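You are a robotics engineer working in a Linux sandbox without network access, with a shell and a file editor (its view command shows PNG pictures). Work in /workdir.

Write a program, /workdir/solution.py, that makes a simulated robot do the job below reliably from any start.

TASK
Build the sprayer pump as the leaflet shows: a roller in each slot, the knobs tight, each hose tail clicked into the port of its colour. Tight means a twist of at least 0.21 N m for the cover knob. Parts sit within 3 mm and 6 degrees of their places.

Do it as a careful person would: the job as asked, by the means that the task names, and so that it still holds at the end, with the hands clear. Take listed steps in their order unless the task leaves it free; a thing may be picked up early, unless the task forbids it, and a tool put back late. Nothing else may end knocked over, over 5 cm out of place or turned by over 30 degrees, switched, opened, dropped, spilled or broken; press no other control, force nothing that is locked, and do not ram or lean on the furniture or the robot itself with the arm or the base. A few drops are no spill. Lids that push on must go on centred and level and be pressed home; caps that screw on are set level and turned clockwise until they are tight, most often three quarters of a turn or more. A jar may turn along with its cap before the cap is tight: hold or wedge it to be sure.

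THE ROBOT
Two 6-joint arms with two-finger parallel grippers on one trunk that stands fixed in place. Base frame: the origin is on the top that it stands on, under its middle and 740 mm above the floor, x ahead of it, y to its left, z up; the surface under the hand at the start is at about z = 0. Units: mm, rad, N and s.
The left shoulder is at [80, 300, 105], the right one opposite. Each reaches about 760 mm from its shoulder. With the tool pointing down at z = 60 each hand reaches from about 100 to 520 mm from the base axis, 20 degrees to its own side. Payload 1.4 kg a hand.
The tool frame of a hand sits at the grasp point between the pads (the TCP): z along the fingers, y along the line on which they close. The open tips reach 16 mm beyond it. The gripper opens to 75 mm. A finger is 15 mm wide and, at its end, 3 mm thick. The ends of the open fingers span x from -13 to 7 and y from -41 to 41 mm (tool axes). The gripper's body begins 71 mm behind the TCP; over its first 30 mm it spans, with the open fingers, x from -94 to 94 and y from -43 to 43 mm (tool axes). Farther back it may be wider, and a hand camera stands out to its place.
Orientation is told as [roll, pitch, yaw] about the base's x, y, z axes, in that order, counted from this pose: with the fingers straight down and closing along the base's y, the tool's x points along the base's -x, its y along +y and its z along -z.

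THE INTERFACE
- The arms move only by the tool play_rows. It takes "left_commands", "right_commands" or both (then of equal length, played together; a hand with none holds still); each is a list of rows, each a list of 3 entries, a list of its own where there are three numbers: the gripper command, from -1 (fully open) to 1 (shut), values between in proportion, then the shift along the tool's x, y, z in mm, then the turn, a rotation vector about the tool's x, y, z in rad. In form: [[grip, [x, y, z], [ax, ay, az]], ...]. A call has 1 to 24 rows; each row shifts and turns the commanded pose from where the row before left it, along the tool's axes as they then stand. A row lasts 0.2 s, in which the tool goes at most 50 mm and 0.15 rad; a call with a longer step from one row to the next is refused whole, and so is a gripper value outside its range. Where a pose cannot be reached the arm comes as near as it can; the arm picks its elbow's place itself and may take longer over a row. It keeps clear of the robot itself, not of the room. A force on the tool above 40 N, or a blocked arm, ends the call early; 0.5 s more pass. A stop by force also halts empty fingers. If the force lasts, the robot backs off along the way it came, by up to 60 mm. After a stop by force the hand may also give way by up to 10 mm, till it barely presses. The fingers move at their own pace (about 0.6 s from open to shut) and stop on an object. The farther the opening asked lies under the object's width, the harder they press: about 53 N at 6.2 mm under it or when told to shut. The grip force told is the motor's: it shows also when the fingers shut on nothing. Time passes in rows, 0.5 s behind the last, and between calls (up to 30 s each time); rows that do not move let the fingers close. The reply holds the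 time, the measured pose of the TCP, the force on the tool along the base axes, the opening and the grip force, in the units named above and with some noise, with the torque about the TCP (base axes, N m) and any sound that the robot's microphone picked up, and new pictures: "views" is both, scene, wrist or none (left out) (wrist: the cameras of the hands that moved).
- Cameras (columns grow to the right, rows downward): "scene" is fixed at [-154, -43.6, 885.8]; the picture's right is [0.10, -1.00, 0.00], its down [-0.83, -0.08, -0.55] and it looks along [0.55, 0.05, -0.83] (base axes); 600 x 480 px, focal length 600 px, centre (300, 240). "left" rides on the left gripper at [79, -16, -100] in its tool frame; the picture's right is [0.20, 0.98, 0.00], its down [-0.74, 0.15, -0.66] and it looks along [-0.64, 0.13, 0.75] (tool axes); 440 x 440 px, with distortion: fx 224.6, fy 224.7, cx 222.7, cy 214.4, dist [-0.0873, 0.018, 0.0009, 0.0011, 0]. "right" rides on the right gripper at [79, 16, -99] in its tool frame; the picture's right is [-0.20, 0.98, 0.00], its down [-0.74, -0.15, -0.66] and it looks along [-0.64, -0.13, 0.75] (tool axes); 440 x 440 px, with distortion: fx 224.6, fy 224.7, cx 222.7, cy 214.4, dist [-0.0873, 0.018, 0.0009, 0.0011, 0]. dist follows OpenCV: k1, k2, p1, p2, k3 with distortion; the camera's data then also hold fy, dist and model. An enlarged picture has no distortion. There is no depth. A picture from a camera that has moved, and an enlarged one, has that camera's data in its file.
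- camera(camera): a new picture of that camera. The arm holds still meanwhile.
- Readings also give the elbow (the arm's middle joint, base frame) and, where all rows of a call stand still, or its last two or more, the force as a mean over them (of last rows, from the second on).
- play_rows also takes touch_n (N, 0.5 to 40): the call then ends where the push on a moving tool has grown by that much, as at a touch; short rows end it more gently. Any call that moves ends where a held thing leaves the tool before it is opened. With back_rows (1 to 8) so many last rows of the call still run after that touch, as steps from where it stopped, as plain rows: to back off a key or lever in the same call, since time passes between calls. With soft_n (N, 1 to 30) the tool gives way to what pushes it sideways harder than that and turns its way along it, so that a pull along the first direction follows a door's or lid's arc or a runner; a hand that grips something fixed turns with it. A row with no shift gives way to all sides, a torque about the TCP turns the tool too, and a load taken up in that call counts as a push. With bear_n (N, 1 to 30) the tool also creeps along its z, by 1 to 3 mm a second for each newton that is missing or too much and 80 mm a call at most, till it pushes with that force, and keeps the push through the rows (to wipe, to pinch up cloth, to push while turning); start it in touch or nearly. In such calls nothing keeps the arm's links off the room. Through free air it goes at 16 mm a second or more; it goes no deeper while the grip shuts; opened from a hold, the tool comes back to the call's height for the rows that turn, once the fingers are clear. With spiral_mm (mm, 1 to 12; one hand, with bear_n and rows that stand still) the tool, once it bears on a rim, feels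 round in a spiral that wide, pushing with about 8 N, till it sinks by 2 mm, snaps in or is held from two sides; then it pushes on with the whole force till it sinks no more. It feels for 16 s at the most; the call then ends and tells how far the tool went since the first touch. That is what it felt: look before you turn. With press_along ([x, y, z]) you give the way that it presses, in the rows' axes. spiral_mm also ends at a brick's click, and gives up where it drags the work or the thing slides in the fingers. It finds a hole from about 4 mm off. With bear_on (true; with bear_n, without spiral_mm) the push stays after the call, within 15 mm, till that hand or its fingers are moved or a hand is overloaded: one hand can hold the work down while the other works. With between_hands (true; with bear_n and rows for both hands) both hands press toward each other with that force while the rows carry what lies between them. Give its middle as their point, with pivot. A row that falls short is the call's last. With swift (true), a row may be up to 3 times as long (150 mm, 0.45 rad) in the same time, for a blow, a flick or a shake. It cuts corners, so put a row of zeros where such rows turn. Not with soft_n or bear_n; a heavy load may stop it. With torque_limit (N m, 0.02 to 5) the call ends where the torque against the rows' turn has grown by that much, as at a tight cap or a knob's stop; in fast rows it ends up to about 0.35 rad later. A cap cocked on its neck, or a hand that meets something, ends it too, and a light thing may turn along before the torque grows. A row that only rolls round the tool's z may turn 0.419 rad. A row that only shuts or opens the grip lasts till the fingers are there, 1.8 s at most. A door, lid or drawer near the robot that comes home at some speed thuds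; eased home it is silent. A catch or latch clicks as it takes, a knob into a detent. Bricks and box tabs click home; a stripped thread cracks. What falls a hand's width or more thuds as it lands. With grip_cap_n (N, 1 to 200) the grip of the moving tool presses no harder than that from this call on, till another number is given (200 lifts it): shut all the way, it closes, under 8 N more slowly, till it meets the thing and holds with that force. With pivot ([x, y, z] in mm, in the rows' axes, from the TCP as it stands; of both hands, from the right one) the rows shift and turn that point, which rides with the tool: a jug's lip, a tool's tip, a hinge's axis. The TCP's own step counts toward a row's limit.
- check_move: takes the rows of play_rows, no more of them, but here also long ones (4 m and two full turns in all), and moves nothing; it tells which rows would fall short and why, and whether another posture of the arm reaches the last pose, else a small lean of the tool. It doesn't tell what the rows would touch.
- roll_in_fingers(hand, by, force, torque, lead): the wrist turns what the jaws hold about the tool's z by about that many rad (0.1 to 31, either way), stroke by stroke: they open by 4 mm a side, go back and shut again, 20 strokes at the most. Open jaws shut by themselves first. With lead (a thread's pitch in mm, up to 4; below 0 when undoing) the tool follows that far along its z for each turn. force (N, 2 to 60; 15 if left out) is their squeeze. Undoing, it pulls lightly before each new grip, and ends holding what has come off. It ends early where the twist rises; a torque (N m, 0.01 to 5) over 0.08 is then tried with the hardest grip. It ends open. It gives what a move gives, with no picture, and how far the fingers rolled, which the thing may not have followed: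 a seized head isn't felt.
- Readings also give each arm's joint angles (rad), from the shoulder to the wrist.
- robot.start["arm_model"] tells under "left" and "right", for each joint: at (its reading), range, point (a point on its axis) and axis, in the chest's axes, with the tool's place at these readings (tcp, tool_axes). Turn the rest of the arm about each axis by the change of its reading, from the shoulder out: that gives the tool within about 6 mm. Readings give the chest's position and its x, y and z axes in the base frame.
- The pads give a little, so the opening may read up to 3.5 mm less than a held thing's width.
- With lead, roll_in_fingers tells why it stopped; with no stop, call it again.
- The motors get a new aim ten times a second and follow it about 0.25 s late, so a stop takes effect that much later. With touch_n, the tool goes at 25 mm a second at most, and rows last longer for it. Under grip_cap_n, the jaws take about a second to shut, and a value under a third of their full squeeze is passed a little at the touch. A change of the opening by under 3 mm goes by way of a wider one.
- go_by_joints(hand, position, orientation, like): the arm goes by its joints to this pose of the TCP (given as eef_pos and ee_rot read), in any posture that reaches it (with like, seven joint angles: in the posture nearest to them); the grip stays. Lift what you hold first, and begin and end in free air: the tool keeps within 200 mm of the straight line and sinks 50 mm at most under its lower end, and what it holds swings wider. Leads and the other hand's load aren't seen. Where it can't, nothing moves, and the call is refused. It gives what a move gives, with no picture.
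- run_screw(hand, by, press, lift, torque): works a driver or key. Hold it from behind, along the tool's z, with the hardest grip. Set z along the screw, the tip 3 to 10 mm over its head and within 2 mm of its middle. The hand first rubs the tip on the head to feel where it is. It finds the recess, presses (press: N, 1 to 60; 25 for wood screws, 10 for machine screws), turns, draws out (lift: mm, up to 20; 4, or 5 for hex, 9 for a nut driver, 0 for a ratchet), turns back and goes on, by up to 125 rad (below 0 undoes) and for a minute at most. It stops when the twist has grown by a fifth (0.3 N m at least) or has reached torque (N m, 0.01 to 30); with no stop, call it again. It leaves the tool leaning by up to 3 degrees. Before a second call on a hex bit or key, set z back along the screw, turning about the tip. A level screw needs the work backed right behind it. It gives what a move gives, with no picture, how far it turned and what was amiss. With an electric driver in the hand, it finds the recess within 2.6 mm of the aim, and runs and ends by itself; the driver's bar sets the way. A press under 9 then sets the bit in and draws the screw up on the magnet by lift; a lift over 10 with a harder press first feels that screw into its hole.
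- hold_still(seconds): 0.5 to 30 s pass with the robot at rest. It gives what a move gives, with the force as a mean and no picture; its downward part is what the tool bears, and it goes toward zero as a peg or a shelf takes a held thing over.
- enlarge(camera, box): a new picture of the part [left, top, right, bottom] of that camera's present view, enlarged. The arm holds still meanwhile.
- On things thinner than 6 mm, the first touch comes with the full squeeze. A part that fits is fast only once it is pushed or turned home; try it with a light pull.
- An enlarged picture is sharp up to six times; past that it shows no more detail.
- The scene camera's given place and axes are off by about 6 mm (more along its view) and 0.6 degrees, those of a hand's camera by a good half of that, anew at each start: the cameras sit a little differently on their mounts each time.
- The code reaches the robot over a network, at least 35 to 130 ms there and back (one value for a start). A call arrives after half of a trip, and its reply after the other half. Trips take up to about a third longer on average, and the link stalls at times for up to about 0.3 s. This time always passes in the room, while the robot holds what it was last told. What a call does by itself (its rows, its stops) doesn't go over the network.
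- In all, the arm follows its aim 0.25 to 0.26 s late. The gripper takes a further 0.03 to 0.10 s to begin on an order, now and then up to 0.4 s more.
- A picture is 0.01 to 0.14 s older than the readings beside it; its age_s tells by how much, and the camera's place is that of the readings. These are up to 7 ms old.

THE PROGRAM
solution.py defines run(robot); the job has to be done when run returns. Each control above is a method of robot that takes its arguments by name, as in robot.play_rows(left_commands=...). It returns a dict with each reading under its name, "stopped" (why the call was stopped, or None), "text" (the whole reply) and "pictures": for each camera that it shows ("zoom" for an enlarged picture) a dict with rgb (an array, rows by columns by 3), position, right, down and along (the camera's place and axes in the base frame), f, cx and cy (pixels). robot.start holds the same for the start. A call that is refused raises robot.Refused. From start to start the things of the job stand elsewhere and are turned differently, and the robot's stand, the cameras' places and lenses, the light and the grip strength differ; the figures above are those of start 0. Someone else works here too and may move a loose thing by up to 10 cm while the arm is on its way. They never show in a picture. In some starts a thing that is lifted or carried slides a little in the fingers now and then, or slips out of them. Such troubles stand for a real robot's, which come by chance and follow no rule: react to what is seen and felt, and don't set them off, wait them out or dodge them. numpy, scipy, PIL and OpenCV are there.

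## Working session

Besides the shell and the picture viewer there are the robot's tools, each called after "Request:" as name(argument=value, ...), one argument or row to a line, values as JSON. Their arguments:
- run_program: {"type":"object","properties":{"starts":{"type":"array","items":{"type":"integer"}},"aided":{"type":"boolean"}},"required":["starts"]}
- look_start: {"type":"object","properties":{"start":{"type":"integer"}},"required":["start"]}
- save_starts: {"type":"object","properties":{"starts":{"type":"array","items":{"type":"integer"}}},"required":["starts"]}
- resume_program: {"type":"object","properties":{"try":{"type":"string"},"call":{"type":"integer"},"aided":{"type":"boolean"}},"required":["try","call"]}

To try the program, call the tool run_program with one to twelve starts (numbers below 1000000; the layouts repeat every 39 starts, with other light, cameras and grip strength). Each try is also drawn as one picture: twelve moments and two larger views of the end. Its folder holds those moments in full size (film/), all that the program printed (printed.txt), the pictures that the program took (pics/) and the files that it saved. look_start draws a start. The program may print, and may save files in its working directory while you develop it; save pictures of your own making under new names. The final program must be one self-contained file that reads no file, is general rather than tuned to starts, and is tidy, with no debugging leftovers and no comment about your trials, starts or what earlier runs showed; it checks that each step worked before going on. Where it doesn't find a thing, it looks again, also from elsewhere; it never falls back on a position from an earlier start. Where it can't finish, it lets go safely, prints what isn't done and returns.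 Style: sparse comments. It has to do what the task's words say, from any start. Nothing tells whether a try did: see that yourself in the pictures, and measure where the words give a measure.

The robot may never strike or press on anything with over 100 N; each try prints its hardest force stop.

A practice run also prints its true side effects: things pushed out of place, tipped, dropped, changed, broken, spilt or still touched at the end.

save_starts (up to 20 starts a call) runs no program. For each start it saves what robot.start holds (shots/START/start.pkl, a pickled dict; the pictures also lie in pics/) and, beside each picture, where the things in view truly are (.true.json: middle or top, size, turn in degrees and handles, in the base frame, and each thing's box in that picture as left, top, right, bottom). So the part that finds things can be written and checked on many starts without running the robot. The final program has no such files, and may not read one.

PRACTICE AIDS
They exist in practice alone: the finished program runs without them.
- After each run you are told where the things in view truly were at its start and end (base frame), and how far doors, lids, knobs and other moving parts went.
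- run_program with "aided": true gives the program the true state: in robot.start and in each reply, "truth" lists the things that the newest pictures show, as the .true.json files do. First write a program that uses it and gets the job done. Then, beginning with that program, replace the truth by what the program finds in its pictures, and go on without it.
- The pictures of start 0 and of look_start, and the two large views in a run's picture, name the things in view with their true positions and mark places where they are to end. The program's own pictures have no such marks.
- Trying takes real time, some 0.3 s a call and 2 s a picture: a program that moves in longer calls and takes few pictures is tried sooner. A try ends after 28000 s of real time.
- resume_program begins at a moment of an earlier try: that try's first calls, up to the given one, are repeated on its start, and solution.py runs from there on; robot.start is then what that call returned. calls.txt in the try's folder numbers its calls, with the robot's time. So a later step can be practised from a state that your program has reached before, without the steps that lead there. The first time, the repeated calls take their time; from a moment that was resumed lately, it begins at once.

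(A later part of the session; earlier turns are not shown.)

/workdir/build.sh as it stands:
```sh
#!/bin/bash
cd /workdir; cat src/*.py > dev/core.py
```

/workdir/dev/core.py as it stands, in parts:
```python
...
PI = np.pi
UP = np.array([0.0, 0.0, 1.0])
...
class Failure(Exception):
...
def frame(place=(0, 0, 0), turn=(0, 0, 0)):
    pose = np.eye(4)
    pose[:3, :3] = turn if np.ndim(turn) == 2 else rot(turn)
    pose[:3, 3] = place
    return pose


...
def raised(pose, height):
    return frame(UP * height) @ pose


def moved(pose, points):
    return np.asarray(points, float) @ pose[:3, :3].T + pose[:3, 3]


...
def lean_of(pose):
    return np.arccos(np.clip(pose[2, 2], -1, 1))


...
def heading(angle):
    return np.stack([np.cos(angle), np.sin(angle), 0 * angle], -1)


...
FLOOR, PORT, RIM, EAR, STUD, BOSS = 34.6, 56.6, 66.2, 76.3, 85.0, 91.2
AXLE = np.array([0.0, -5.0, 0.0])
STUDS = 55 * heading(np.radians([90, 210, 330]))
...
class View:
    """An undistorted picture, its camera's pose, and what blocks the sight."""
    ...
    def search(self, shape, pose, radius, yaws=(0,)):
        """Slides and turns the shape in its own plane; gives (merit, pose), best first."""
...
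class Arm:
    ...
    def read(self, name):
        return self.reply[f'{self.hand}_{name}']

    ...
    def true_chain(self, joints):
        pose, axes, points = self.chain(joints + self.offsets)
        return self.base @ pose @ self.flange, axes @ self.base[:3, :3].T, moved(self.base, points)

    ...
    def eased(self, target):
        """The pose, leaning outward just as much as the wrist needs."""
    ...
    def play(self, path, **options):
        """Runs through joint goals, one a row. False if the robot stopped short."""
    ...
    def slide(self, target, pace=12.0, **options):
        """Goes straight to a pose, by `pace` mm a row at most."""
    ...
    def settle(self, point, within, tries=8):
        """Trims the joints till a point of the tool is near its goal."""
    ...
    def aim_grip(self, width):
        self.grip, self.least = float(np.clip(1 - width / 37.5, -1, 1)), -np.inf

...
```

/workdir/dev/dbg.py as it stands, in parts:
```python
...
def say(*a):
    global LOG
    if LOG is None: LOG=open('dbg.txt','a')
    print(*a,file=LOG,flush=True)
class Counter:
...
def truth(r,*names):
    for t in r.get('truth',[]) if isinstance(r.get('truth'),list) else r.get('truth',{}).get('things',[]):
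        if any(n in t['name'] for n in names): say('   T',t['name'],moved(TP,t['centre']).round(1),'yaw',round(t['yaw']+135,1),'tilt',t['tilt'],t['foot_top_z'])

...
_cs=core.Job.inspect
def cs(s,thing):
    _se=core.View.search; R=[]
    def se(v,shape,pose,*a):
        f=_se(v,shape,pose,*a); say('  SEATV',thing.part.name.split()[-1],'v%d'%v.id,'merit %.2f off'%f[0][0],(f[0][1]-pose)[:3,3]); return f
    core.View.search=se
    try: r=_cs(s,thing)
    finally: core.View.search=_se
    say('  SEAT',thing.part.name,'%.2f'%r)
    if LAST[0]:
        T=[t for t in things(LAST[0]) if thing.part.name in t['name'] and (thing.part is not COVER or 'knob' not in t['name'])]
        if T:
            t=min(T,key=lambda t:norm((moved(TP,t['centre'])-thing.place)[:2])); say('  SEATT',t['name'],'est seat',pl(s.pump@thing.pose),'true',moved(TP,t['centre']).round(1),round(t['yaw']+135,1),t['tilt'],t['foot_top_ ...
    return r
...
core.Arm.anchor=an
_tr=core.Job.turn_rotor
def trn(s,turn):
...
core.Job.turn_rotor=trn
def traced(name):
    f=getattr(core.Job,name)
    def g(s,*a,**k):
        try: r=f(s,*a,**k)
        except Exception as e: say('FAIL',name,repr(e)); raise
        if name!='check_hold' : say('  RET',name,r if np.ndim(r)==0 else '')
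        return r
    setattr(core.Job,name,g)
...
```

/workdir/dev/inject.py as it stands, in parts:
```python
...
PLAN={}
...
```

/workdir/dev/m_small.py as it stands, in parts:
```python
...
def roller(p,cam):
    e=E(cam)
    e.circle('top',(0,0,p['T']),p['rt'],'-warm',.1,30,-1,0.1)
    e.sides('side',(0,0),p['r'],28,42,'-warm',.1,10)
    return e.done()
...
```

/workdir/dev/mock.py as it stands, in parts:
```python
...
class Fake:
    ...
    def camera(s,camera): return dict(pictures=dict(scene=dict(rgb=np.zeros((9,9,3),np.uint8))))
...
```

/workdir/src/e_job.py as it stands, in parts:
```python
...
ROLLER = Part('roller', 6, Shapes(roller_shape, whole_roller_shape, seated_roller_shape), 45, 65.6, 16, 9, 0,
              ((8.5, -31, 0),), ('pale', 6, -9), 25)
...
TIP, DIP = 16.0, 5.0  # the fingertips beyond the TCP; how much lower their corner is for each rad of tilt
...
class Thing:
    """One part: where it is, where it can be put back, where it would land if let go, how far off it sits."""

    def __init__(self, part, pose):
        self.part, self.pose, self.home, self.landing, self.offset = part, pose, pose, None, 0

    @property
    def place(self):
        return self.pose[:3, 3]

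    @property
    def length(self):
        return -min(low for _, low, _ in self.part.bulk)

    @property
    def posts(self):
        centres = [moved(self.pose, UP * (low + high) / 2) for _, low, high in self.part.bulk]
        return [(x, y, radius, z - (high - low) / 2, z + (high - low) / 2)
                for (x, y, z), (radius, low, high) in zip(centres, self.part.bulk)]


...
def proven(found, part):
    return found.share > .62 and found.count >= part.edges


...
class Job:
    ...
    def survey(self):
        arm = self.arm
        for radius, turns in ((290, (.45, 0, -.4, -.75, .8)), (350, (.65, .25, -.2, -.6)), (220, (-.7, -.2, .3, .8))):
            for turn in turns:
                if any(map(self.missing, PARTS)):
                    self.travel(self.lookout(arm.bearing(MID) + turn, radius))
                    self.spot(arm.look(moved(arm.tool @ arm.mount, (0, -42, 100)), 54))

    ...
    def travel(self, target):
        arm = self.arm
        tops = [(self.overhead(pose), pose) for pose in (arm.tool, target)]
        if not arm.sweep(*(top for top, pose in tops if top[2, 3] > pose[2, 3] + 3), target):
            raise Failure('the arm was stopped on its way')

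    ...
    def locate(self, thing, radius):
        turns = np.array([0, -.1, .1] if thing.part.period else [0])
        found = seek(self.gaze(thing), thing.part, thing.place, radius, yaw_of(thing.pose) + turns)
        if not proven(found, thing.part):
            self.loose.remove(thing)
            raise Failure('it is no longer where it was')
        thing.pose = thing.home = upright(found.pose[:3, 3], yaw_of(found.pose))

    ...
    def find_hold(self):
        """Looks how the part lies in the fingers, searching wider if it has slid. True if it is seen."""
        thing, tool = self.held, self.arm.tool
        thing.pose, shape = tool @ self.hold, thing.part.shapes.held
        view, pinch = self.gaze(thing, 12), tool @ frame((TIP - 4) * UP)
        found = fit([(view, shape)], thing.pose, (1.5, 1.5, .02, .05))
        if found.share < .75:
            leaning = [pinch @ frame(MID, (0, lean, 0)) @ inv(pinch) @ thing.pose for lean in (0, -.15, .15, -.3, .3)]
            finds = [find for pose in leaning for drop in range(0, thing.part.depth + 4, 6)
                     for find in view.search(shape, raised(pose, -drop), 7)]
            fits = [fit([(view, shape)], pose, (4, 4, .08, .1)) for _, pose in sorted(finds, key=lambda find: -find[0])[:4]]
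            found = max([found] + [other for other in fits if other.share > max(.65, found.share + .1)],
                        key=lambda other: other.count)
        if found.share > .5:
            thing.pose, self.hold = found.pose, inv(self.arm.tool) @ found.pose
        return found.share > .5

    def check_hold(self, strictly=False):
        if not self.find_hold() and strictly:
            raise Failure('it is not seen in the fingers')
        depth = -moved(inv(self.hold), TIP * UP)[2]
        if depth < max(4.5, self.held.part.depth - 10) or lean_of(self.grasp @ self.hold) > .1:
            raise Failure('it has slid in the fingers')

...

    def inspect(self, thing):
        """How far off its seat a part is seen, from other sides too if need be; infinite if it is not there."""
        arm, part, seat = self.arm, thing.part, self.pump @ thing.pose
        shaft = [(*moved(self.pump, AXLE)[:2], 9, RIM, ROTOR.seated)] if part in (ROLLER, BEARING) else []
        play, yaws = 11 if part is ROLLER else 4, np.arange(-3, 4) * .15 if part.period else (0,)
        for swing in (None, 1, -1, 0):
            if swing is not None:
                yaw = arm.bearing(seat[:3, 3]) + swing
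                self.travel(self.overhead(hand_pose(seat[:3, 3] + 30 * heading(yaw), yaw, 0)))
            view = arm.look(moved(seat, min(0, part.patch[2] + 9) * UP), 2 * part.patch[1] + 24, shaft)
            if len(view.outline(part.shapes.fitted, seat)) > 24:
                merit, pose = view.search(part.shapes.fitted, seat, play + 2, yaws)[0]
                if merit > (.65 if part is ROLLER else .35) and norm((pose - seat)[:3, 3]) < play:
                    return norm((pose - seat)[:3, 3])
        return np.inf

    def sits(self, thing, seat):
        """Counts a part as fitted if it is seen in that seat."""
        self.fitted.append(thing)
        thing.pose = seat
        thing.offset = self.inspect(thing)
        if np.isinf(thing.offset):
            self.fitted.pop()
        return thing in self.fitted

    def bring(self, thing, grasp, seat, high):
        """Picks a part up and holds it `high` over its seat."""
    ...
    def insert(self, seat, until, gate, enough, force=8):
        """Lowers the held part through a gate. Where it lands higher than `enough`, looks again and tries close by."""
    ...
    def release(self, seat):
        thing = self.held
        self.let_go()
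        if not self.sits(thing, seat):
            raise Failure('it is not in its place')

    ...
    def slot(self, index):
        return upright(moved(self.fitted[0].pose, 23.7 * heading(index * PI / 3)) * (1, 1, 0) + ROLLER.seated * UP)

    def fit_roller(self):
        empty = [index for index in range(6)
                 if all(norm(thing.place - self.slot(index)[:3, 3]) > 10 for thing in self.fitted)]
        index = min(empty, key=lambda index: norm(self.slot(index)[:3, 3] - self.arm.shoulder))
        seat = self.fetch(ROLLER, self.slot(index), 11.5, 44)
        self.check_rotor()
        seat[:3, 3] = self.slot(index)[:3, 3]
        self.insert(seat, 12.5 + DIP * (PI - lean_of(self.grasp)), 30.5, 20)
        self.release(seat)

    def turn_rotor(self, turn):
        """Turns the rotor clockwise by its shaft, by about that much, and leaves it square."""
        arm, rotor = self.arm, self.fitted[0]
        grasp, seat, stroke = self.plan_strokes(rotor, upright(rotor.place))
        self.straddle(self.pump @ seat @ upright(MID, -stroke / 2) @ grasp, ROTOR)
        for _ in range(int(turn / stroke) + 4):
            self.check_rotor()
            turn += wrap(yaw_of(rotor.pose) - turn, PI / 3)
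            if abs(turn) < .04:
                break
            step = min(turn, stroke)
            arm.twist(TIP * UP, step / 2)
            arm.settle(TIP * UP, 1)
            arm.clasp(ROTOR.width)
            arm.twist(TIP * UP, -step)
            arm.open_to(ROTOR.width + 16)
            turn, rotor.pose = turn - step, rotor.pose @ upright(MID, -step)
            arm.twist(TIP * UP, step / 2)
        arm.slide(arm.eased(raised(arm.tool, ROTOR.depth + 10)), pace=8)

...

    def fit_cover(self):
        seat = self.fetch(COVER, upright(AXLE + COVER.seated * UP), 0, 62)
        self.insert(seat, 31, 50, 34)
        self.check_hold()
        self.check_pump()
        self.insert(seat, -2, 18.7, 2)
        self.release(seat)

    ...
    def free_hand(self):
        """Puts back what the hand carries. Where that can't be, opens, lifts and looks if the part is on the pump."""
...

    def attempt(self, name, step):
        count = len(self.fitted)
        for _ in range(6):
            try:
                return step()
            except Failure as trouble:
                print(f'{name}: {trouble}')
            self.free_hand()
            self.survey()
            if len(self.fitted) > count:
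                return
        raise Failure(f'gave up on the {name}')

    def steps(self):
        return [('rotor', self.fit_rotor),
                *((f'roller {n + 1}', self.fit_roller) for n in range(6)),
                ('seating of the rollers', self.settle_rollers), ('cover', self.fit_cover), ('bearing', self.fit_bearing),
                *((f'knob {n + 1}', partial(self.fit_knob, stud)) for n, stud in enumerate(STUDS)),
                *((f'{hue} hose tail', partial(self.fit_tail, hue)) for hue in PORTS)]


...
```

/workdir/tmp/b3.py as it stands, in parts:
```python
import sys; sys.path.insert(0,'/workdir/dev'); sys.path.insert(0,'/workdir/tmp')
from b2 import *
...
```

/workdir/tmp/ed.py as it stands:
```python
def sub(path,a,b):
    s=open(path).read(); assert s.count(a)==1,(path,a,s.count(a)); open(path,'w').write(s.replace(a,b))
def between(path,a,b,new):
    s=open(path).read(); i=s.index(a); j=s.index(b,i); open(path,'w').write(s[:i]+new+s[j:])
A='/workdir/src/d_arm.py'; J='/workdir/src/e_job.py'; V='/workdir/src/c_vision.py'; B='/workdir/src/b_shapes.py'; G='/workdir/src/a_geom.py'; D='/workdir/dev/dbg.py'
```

View /workdir/runs/025_start2/film.png

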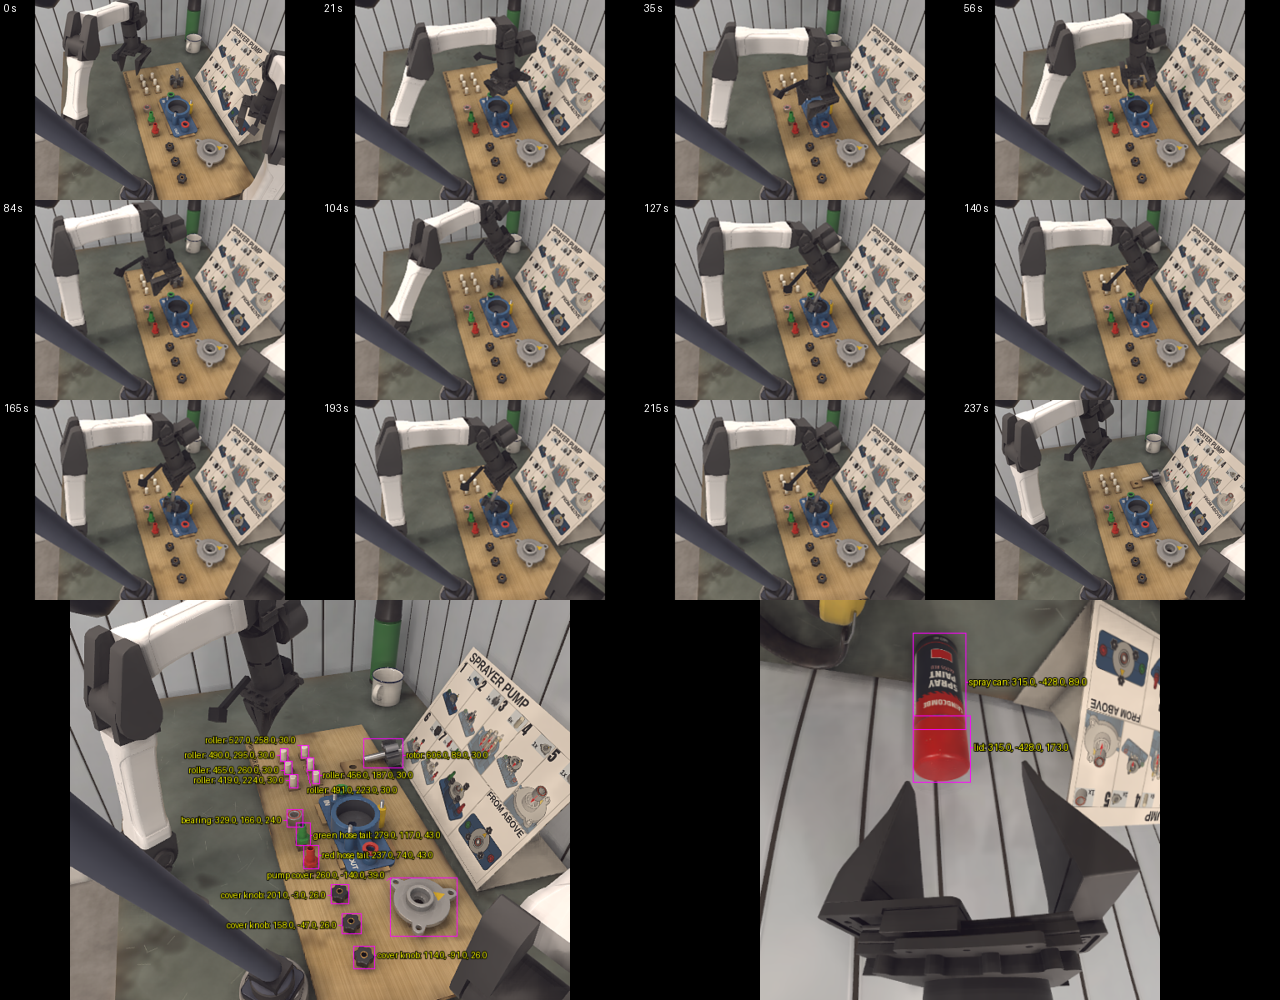

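```bash
cd /workdir; for d in 026_start16 026_start17 028_start6 028_start13; do echo == $d; grep -B14 -m1 "slid in" runs/$d/dbg.txt | grep -E "fit|hold|HOLD|FAIL" | cut -c1-170; done; python3 - <<'E'
import re,glob,numpy as np
R={}
for d in sorted(glob.glob('/workdir/runs/02[68]_start*')):
    L=open(d+'/dbg.txt').read().split('\n')
    for i,l in enumerate(L):
        if l.startswith('  hold (tool'):
            j=i-1
            m=re.search(r'fit v(\d+) (\w+)',L[j])
            if not m: continue
            while ('fit v%s '%m[1]) in L[j-1]: j-=1
            s=re.search(r'd \[(.*)\] share (\S+) n (\d+)',L[j]); dd=np.array(s[1].replace('|','').split(),float)
            R.setdefault(m[2],[]).append((float(s[2]),int(s[3]),np.linalg.norm(dd[:3]),np.linalg.norm(dd[3:5]),d.split('/')[-1],m[1]))
for k,v in R.items():
    a=np.array([x[:4] for x in v]); print(k,len(v),'share',np.percentile(a[:,0],[1,5,20,50]).round(2),'n',np.percentile(a[:,1],[1,5,50]),'shift',np.percentile(a[:,2],[50,95,99,100]).round(1),'lean',np.percentile(a[:,3],[50,95,100]).round(1))
    print('   ',[(x[0],x[1],round(x[2],1),x[4],x[5]) for x in sorted(v)[:7]])
E
```

```text
== 026_start16
  fit v76 whole_roller (-220.34 -30.97 68.74 yaw 0.7 lean -0.98 -1.19) d [-0.75 -0.95 2.37 | 0.38 -1.56 -0.00] share 0.94 n 44
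  hold (tool frame) top [-0.61  0.08  6.87] foot [ 5.51 -0.72 37.25] vs plan [0.57 -0.87 0.10 | 0.05 -1.82 -0.10] depth 9.1 True
  HOLDT est-true [-1.58  1.66  2.24] tilt est 1.5 true 2
  fit v77 whole_roller (8.94 18.80 169.24 yaw -59.1 lean 1.29 -6.11) d [-0.35 0.44 -0.49 | -0.17 -0.47 0.00] share 0.72 n 34
  fit v77 whole_roller (9.25 20.69 168.39 yaw -59.1 lean 1.98 -3.36) d [-1.71 1.64 -1.54 | -2.17 -2.49 0.08] share 0.79 n 37
  fit v77 whole_roller (9.61 21.99 168.02 yaw -58.9 lean 2.84 -0.85) d [-0.54 0.02 -1.60 | 2.60 1.05 -0.05] share 0.85 n 39
  fit v77 whole_roller (7.96 18.07 158.77 yaw -57.2 lean -4.22 -23.90) d [1.07 -0.54 1.03 | 0.43 2.23 0.00] share 0.56 n 35
  fit v77 whole_roller (9.45 25.03 165.98 yaw -58.8 lean 1.83 1.76) d [1.08 -2.79 2.41 | 2.11 -1.71 -0.10] share 0.74 n 35
  hold (tool frame) top [-3.93  0.52  9.56] foot [ 5.23 -0.72 39.15] vs plan [-2.06 1.84 -1.96 | -4.08 -6.01 0.08] depth 7.3 True
  HOLDT est-true [ 0.35  2.92 -1.46] tilt est 3.0 true 7
FAIL check_hold Failure('it has slid in the fingers')
== 026_start17
  fit v147 knob (279.85 -75.31 62.71 yaw 59.5 lean -1.18 -1.63) d [-1.00 -0.39 -1.01 | -0.01 -0.59 -0.35] share 1.00 n 84
  hold (tool frame) top [ 5.3   0.41 11.95] foot [ 7.04  0.51 35.88] vs plan [-5.43 1.12 -5.27 | 0.34 0.69 -0.23] depth 3.7 True
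  HOLDT est-true [1.5  0.48 0.72] tilt est 2.0 true 1
FAIL check_hold Failure('it has slid in the fingers')
== 028_start6
  fit v194 tail (69.61 -108.34 71.68 yaw -0.4 lean 0.06 0.19) d [0.18 0.16 -0.10 | -0.19 0.06 0.34] share 0.89 n 66
  fit v194 tail (69.61 -108.25 71.61 yaw -0.3 lean 0.07 0.25) d [0.20 0.23 -0.17 | -0.25 0.08 -5.28] share 0.89 n 65
  fit v195 whole_tail (70.51 -105.32 91.61 yaw -0.9 lean -0.10 -0.92) d [-0.32 0.06 0.09 | -0.01 0.07 -0.27] share 0.08 n 5
  fit v195 whole_tail (69.69 -103.08 82.40 yaw 2.5 lean 0.61 6.36) d [-0.47 -3.35 2.99 | 1.19 -0.49 3.17] share 0.87 n 61
  fit v195 whole_tail (69.71 -103.45 82.77 yaw 2.6 lean 0.65 6.15) d [-0.39 0.60 -2.63 | 1.40 -0.45 3.27] share 0.86 n 60
  fit v195 whole_tail (69.69 -103.64 82.98 yaw 2.6 lean 0.64 6.02) d [-0.02 6.86 -2.56 | -6.95 0.93 3.23] share 0.84 n 59
  fit v195 whole_tail (69.99 -115.68 81.54 yaw 0.8 lean 0.84 -7.72) d [1.54 -0.00 3.34 | -1.68 2.25 1.13] share 0.49 n 35
  hold (tool frame) top [-3.72  0.46 -1.55] foot [ 7.47  0.18 55.36] vs plan [-0.11 2.70 -9.26 | -7.63 0.97 3.54] depth 17.9 True
  HOLDT est-true [ 0.08  1.67 -1.42] tilt est 6.4 true 6
FAIL check_hold Failure('it has slid in the fingers')
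== 028_start13
  fit v49 whole_roller (-216.35 -86.08 67.38 yaw -1.0 lean -0.42 -0.37) d [1.53 -1.87 0.59 | -0.32 -1.06 0.02] share 0.91 n 40
  hold (tool frame) top [-3.62 -0.03  5.7 ] foot [ 9.47 -0.28 33.8 ] vs plan [0.57 -0.69 1.88 | -0.45 -0.93 -0.04] depth 10.9 True
  HOLDT est-true [-0.57  0.07  1.88] tilt est 0.6 true 1
  fit v50 whole_roller (-13.45 -23.59 167.49 yaw -66.9 lean -0.17 0.10) d [-1.10 1.14 -0.91 | 0.43 -0.12 0.00] share 0.66 n 29
  fit v50 whole_roller (-13.09 -22.54 167.41 yaw -67.0 lean 0.78 2.85) d [-2.36 1.88 -1.00 | -1.52 -2.27 -0.09] share 0.68 n 30
  fit v50 whole_roller (-13.73 -23.85 157.75 yaw -66.8 lean -3.76 -6.37) d [0.89 -0.87 0.98 | -0.53 -0.79 0.00] share 0.53 n 31
  fit v50 whole_roller (-14.80 -25.28 167.81 yaw -67.2 lean -3.42 -3.24) d [-1.99 1.32 -0.69 | -2.07 -3.55 -0.15] share 0.73 n 33
  fit v50 whole_roller (-12.55 -21.55 167.55 yaw -66.6 lean 2.81 6.88) d [-0.69 -0.22 -0.26 | 1.82 0.04 -0.03] share 0.77 n 34
  hold (tool frame) top [-7.    0.62  8.25] foot [ 9.47 -0.26 34.51] vs plan [-2.46 2.19 0.93 | -5.38 -6.17 0.04] depth 10.3 True
  HOLDT est-true [0.83 1.12 0.18] tilt est 7.5 true 1
FAIL check_hold Failure('it has slid in the fingers')
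rotor 101 share [0.4  0.73 0.79 0.93] n [ 46.  91. 118.] shift [0.5 1.4 2.  2. ] lean [0.2 0.4 0.7]
    [(0.38, 49, np.float64(0.8), '028_start10', '41'), (0.4, 46, np.float64(0.7), '026_start14', '29'), (0.4, 46, np.float64(1.8), '028_start15', '31'), (0.43, 55, np.float64(0.6), '028_start8', '29'), (0.72, 88, np.float64(0.3), '026_start13', '32'), (0.73, 93, np.float64(0.4), '028_start1', '32'), (0.73, 94, np.float64(0.7), '028_start10', '32')]
whole_roller 473 share [0.75 0.83 0.9  0.95] n [11. 18. 39.] shift [0.7 1.9 2.5 3.3] lean [0.4 1.5 2.7]
    [(0.66, 29, np.float64(1.8), '028_start13', '50'), (0.7, 32, np.float64(0.2), '028_start13', '39'), (0.71, 30, np.float64(0.9), '028_start13', '57'), (0.71, 32, np.float64(1.4), '028_start10', '75'), (0.72, 34, np.float64(0.7), '026_start16', '77'), (0.76, 32, np.float64(0.2), '028_start3', '79'), (0.76, 32, np.float64(0.8), '028_start10', '98')]
cover 66 share [0.62 0.83 0.86 0.88] n [120.4 165.  173.5] shift [0.4 1.5 1.8 1.9] lean [0.1 0.5 1.1]
    [(0.23, 45, np.float64(0.6), '026_start12', '95'), (0.83, 161, np.float64(0.5), '028_start6', '98'), (0.83, 164, np.float64(1.8), '028_start6', '97'), (0.83, 165, np.float64(1.5), '028_start15', '102'), (0.84, 165, np.float64(0.3), '028_start15', '103'), (0.84, 165, np.float64(0.3), '026_start14', '96'), (0.84, 165, np.float64(0.7), '026_start16', '103')]
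bearing 62 share [0.93 0.94 0.95 0.96] n [ 98.61  99.   102.  ] shift [0.4 1.8 2.5 2.8] lean [0.1 0.5 2. ]
    [(0.93, 98, np.float64(0.3), '028_start0', '119'), (0.93, 100, np.float64(0.1), '026_start2', '106'), (0.94, 99, np.float64(0.4), '026_start12', '109'), (0.94, 99, np.float64(1.0), '026_start12', '105'), (0.94, 99, np.float64(1.8), '028_start0', '115'), (0.94, 101, np.float64(0.5), '028_start1', '110'), (0.94, 101, np.float64(0.6), '028_start1', '109')]
knob 133 share [0.85 0.89 0.93 0.96] n [70.64 73.   79.  ] shift [0.6 1.4 1.7 1.8] lean [0.3 0.8 1.2]
    [(0.85, 68, np.float64(0.6), '028_start1', '170'), (0.85, 73, np.float64(0.7), '026_start17', '177'), (0.86, 70, np.float64(0.3), '026_start16', '176'), (0.86, 74, np.float64(0.1), '026_start16', '124'), (0.87, 72, np.float64(0.2), '026_start5', '116'), (0.87, 74, np.float64(0.4), '026_start16', '125'), (0.88, 76, np.float64(0.6), '026_start16', '123')]
whole_tail 89 share [0.48 0.63 0.72 0.83] n [27.88 35.8  48.  ] shift [0.6 1.4 2.2 2.3] lean [0.3 0.8 1.2]
    [(0.08, 5, np.float64(0.3), '028_start6', '195'), (0.54, 31, np.float64(0.4), '026_start19', '183'), (0.54, 32, np.float64(0.2), '026_start5', '185'), (0.58, 34, np.float64(0.4), '028_start15', '199'), (0.62, 38, np.float64(0.6), '028_start11', '203'), (0.64, 37, np.float64(0.3), '028_start6', '189'), (0.64, 37, np.float64(0.6), '028_start1', '192')]
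```

```bash
cd /workdir; cp -r src src_028; python3 - <<'E'
import sys; sys.path.insert(0,'/workdir/tmp')
from ed import *
sub(J,"max(.65, found.share + .1)]","max(.65, found.share + .2)]")
sub(J,"""        if not proven(found, thing.part):
            self.loose.remove(thing)""","""        if found.share < .5 or found.count < thing.part.edges / 2:
            self.loose.remove(thing)""")
between(J,"    def turn_rotor(","    def fit_cover(",'''    def nudge(self, roller):
        """Draws a roller that stands out of its slot back in, with the shut fingertips on its top."""
        arm, out = self.arm, (roller.place - AXLE) * (1, 1, 0) / SLOT
        for _ in range(3):
            if roller.offset is None or roller.offset @ out < 2.3:
                return
            top = self.pump @ frame(roller.offset + ROLLER.depth * UP) @ roller.pose @ self.grasp
            top = top @ frame((10 * top[2, 0], 0, 0))
            arm.aim_grip(0)
            self.travel(arm.eased(raised(top, 15)))
            arm.settle(TIP * UP, 1.5)
            arm.slide(raised(top, 3), pace=5)
            arm.settle(TIP * UP, .8)
            arm.play([arm.goal] * 5, bear_n=3)
            arm.slide(frame(-(roller.offset @ out + 4) * out) @ raised(top, 3), pace=1.5, bear_n=3)
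            arm.slide(arm.eased(raised(arm.true_chain(arm.goal)[0], 25)), pace=4)
            arm.adrift = True
            arm.aim_grip(ROLLER.width + 22)
            roller.offset = self.inspect(roller, (1, -1, 0))

''')
sub(J,"""        self.insert(seat, 12.5 + DIP * (PI - lean_of(self.grasp)), 30.5, 20)
        self.release(seat)
""","""        self.insert(seat, self.depth + 3.5 + DIP * (PI - lean_of(self.grasp)), 30.5, 22)
        self.release(seat)
        self.nudge(self.fitted[-1])
""")
sub(J,"23.7 * heading(index","SLOT * heading(index")
sub(B,"AXLE = np.array([0.0, -5.0, 0.0])","AXLE, SLOT = np.array([0.0, -5.0, 0.0]), 23.7")
sub(J,"""        depth = -moved(inv(self.hold), TIP * UP)[2]
        if depth < max(""","""        if self.depth < max(""")
sub(J,"""    @property
    def foot(self):
        return moved(self.hold, -self.held.length * UP)
""","""    @property
    def foot(self):
        return moved(self.hold, -self.held.length * UP)

    @property
    def depth(self):
        return -moved(inv(self.hold), TIP * UP)[2]
""")
sub(J,'''    def inspect(self, thing):
        """How far off its seat a part is seen, from other sides too if need be; infinite if it is not there."""''','''    def inspect(self, thing, swings=(None, 1, -1, 0)):
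        """How far off its seat a part is seen, from other sides too if need be; None if it is not there."""''')
sub(J,"for swing in (None, 1, -1, 0):","for swing in swings:")
sub(J,"""                    return norm((pose - seat)[:3, 3])
        return np.inf
""","""                    return (pose - seat)[:3, 3]
""")
sub(J,"if np.isinf(thing.offset):","if thing.offset is None:")
sub(J,"part, pose, pose, None, 0","part, pose, pose, None, None")
sub(J,"('seating of the rollers', self.settle_rollers), ","")
between(D,"_tr=core.Job.turn_rotor","def traced",'''_nu=core.Job.nudge
def nu(s,roller):
    out=(roller.place-AXLE)*(1,1,0)/SLOT
    if roller.offset@out<2.3: return
    say('NUDGE %.1f'%(roller.offset@out)); truth(s.robot.camera(camera='left'),'roller','rotor'); _nu(s,roller); say('NUDGED',roller.offset is not None and '%.1f'%(roller.offset@out)); truth(s.robot.camera(camera='left'),'roller','rotor','body')
core.Job.nudge=nu
''')
sub(D,"def cs(s,thing):","def cs(s,thing,*a):")
sub(D,"try: r=_cs(s,thing)","try: r=_cs(s,thing,*a)")
sub(D,"say('  SEAT',thing.part.name,'%.2f'%r)","say('  SEAT',thing.part.name,r)")
E
./build.sh; cat dev/mock.py | head -90
```

```text
import sys,os,pickle; sys.path.insert(0,'/workdir/dev'); os.makedirs('/tmp/mock',exist_ok=True); os.chdir('/tmp/mock'); open('dbg.txt','w')
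import dbg; dbg.SAVE=False
from dbg import *
class Fake:
    class Refused(Exception): pass
    start={}
    def __init__(s): s.t=0; s.w=75; s.k=0; s.tz=.1
    def reply(s,stop=None,text=''):
        a=s.job.arm; q=a.solve(s.pose,s.q,a.chain); s.q=q; ang=np.zeros(len(a.used)); ang[a.used]=q
        return dict(clock=s.t,left_eef_pos=s.pose[:3,3],left_ee_rot=Rotation.from_matrix(s.pose[:3,:3]@DOWNWARD).as_euler('xyz'),left_force=[0,0,2],left_torque=[0,0,s.tz],left_grip_width=s.w,left_grip_force=0,stopped=stop,text=text,**{'left_joint angles':ang})
    def play_rows(s,left_commands,**o):
        assert 0<len(left_commands)<=24
        for g,d,r in left_commands:
            assert norm(d)<=50 and (norm(r)<=.15 or o.get('swift')),(d,r); s.pose=s.pose@frame(d,r); s.t+=.2
        s.t+=.7; s.w=(1-g)*37.5 if g<1 else s.want-1.5
        if 'torque_limit' in o:
            s.k+=1; s.tz=.1
            if s.k%5==0: s.tz=.6; return s.reply('torque')
        return s.reply(text='heard: snap\n')
    def go_by_joints(s,hand,position,orientation,like): return s.reply()
    def enlarge(s,camera,box):
        C=s.pose@s.job.arm.told_mount
        return dict(pictures=dict(zoom=dict(rgb=np.zeros((440,440,3),np.uint8),f=500,cx=220,cy=220,position=C[:3,3],right=C[:3,0],down=C[:3,1],along=C[:3,2])))
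    def camera(s,camera): return dict(pictures=dict(scene=dict(rgb=np.zeros((9,9,3),np.uint8))))
def make(path='/workdir/runs/024_start1/ck_survey.pkl'):
    f=Fake(); job=restore(f,path); f.job=job; f.pose=job.arm.told(); f.q=job.arm.motors
    fresh=core.Job.__new__(core.Job)
    job.arm.least,job.arm.sound=-np.inf,''
    job.arm.adrift=True
    for t in job.loose: t.home,t.landing,t.offset=t.pose,None,0
    _c=core.Arm.clasp
    def clasp(s,w,*a,**k): f.want=w; return _c(s,w,*a,**k)
    core.Arm.clasp=clasp
    core.fit=lambda sights,prior,*a,**k: Fit(prior,.9,200)
    core.View.search=lambda s,shape,pose,*a:[(.9,pose)]
    core.seek=lambda view,part,place,radius,yaws=None: Fit(upright(place,0 if yaws is None else yaws[0]),.9,200)
    return job
if __name__=='__main__':
    job=make()
    for name,step in job.steps():
        if 'seating' in name: job.fitted[2].offset=4
        job.attempt(name,step)
    job.travel(job.lookout(job.arm.bearing(MID)+.5))
```

```bash
cd /workdir; python3 - <<'E'
import sys; sys.path.insert(0,'/workdir/tmp')
from ed import *
sub(J,"""        self.release(seat)
        self.nudge(self.fitted[-1])
""","""        self.release(seat)
""")
sub(J,"""            self.fitted.pop()
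        return thing in self.fitted""","""            self.fitted.pop()
        elif thing.part is ROLLER:
            self.nudge(thing)
        return thing in self.fitted""")
between(J,"    def attempt(","    def steps(",'''    def attempt(self, name, step):
        count = len(self.fitted)
        for again in range(6):
            try:
                if again:
                    self.free_hand()
                    self.survey()
                return len(self.fitted) > count or step()
            except Failure as trouble:
                print(f'{name}: {trouble}')
        self.free_hand()
        raise Failure(f'gave up on the {name}')

''')
sub('/workdir/dev/mock.py',"        if 'seating' in name: job.fitted[2].offset=4\n","")
sub('/workdir/dev/mock.py',"core.View.search=lambda s,shape,pose,*a:[(.9,pose)]","core.View.search=lambda s,shape,pose,*a:[(.9,frame((2.5,0,0))@pose if shape is seated_roller_shape else pose)]")
E
./build.sh; time python3 dev/mock.py; grep -A24 -m1 "^NUDGE " /tmp/mock/dbg.txt | cut -c1-170; grep -c FAIL /tmp/mock/dbg.txt
cat > solution.py <<'E'
import sys; sys.path.insert(0,'/workdir/dev')
from dbg import *
import inject
S=[('roller 3','stray',5),('roller 4','stray',4),('roller 5','stray',8),('roller 6','stray',5)]
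inject.PLAN.update({
 4:S,
 6:S,
 7:S+[('bearing','drop',12),('green hose tail','drop',9)],
 8:S+[('cover','drop',10)],
 13:S,
 10:S+[('bearing','fail',12),('knob 3','fail',11)],
})
def run(robot):
    core.run(Counter(robot))
E
```

```text
NUDGE 2.5
 198  155.7 n8  tip   26.2  -4.7  80.6 lag  -1.1  -0.2  -0.1 |  -0.0   0.1   0.1 F   0.0  -0.0   2.0 Tz 0.10 s0 1.0 w 14.5 0  heard: snap  
 199  157.0 n3  tip   26.2  -4.7  68.6 lag  -1.1  -0.2  -0.1 |  -0.0   0.1   0.1 F   0.0  -0.0   2.0 Tz 0.10 s0 1.0 w 14.5 0  heard: snap  
 200  157.9 n1  tip   27.1  -4.6  68.7 lag  -0.2  -0.0  -0.0 |  -0.0   0.1  -0.1 F   0.0  -0.0   2.0 Tz 0.10 s0 1.0 w 14.5 0  heard: snap  
 201  159.6 n5  tip   27.1  -4.6  68.7 lag  -0.2  -0.0  -0.0 |  -0.0   0.1  -0.1 F   0.0  -0.0   2.0 Tz 0.10 s0 1.0 w 14.5 0  heard: snap  {'bear_n': 3}
 202  161.3 n5  tip   22.2  -4.4  68.8 lag   1.4   0.2   0.1 |  -0.0   0.1  -0.2 F   0.0  -0.0   2.0 Tz 0.10 s0 -1.0 w 14.5 0  heard: snap  {'bear_n': 3}
 203  163.4 n7  tip   22.2  -4.2  94.0 lag   1.4   0.3   0.2 |   0.1   0.1  -0.2 F   0.0  -0.0   2.0 Tz 0.10 s0 -1.0 w 14.5 0  heard: snap  
  ANCHOR left ok [0.00 0.00 0.00 | -0.00 0.00 0.00]
 206  172.2 n37 tip   -1.7  12.8 139.1 lag   1.2   0.0   0.2 |   0.0  -0.1  -0.2 F   0.0  -0.0   2.0 Tz 0.10 s0 -1.0 w 38.0 0  heard: snap  
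  SEATV roller v63 merit 0.90 off [2.5 0.  0. ]
  SEAT roller [2.5 0.  0. ]
 209  181.2 n38 tip   26.1  -4.8  80.9 lag  -1.2  -0.2   0.2 |  -0.0   0.1   0.2 F   0.0  -0.0   2.0 Tz 0.10 s0 1.0 w 14.5 0  heard: snap  
 210  182.5 n3  tip   26.1  -4.8  68.9 lag  -1.2  -0.2   0.2 |  -0.0   0.1   0.2 F   0.0  -0.0   2.0 Tz 0.10 s0 1.0 w 14.5 0  heard: snap  
 211  183.4 n1  tip   27.1  -4.6  68.8 lag  -0.2  -0.0   0.0 |  -0.0   0.1   0.0 F   0.0  -0.0   2.0 Tz 0.10 s0 1.0 w 14.5 0  heard: snap  
 212  185.1 n5  tip   27.1  -4.6  68.8 lag  -0.2  -0.0   0.0 |  -0.0   0.1   0.0 F   0.0  -0.0   2.0 Tz 0.10 s0 1.0 w 14.5 0  heard: snap  {'bear_n': 3}
 213  186.8 n5  tip   22.2  -4.3  68.8 lag   1.4   0.2   0.0 |  -0.0   0.1  -0.2 F   0.0  -0.0   2.0 Tz 0.10 s0 -1.0 w 14.5 0  heard: snap  {'bear_n': 3}
 214  188.9 n7  tip   22.2  -4.2  93.8 lag   1.4   0.3   0.1 |   0.0   0.1  -0.2 F   0.0  -0.0   2.0 Tz 0.10 s0 -1.0 w 14.5 0  heard: snap  
  ANCHOR left ok [-0.00 0.00 0.00 | -0.00 0.00 0.00]
 217  197.7 n37 tip   -1.7  12.8 139.1 lag   1.2   0.0   0.2 |   0.0  -0.1  -0.2 F   0.0  -0.0   2.0 Tz 0.10 s0 -1.0 w 38.0 0  heard: snap  
  SEATV roller v64 merit 0.90 off [2.5 0.  0. ]
  SEAT roller [2.5 0.  0. ]
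 220  206.7 n38 tip   26.1  -4.8  80.9 lag  -1.2  -0.2   0.2 |  -0.0   0.1   0.2 F   0.0  -0.0   2.0 Tz 0.10 s0 1.0 w 14.5 0  heard: snap  
 221  208.0 n3  tip   26.1  -4.8  68.9 lag  -1.2  -0.2   0.2 |  -0.0   0.1   0.2 F   0.0  -0.0   2.0 Tz 0.10 s0 1.0 w 14.5 0  heard: snap  
 222  208.9 n1  tip   27.1  -4.6  68.8 lag  -0.2  -0.0   0.0 |  -0.0   0.1   0.0 F   0.0  -0.0   2.0 Tz 0.10 s0 1.0 w 14.5 0  heard: snap  
 223  210.6 n5  tip   27.1  -4.6  68.8 lag  -0.2  -0.0   0.0 |  -0.0   0.1   0.0 F   0.0  -0.0   2.0 Tz 0.10 s0 1.0 w 14.5 0  heard: snap  {'bear_n': 3}
0
real	0m36.679s
user	0m36.599s
sys	0m0.144s
```

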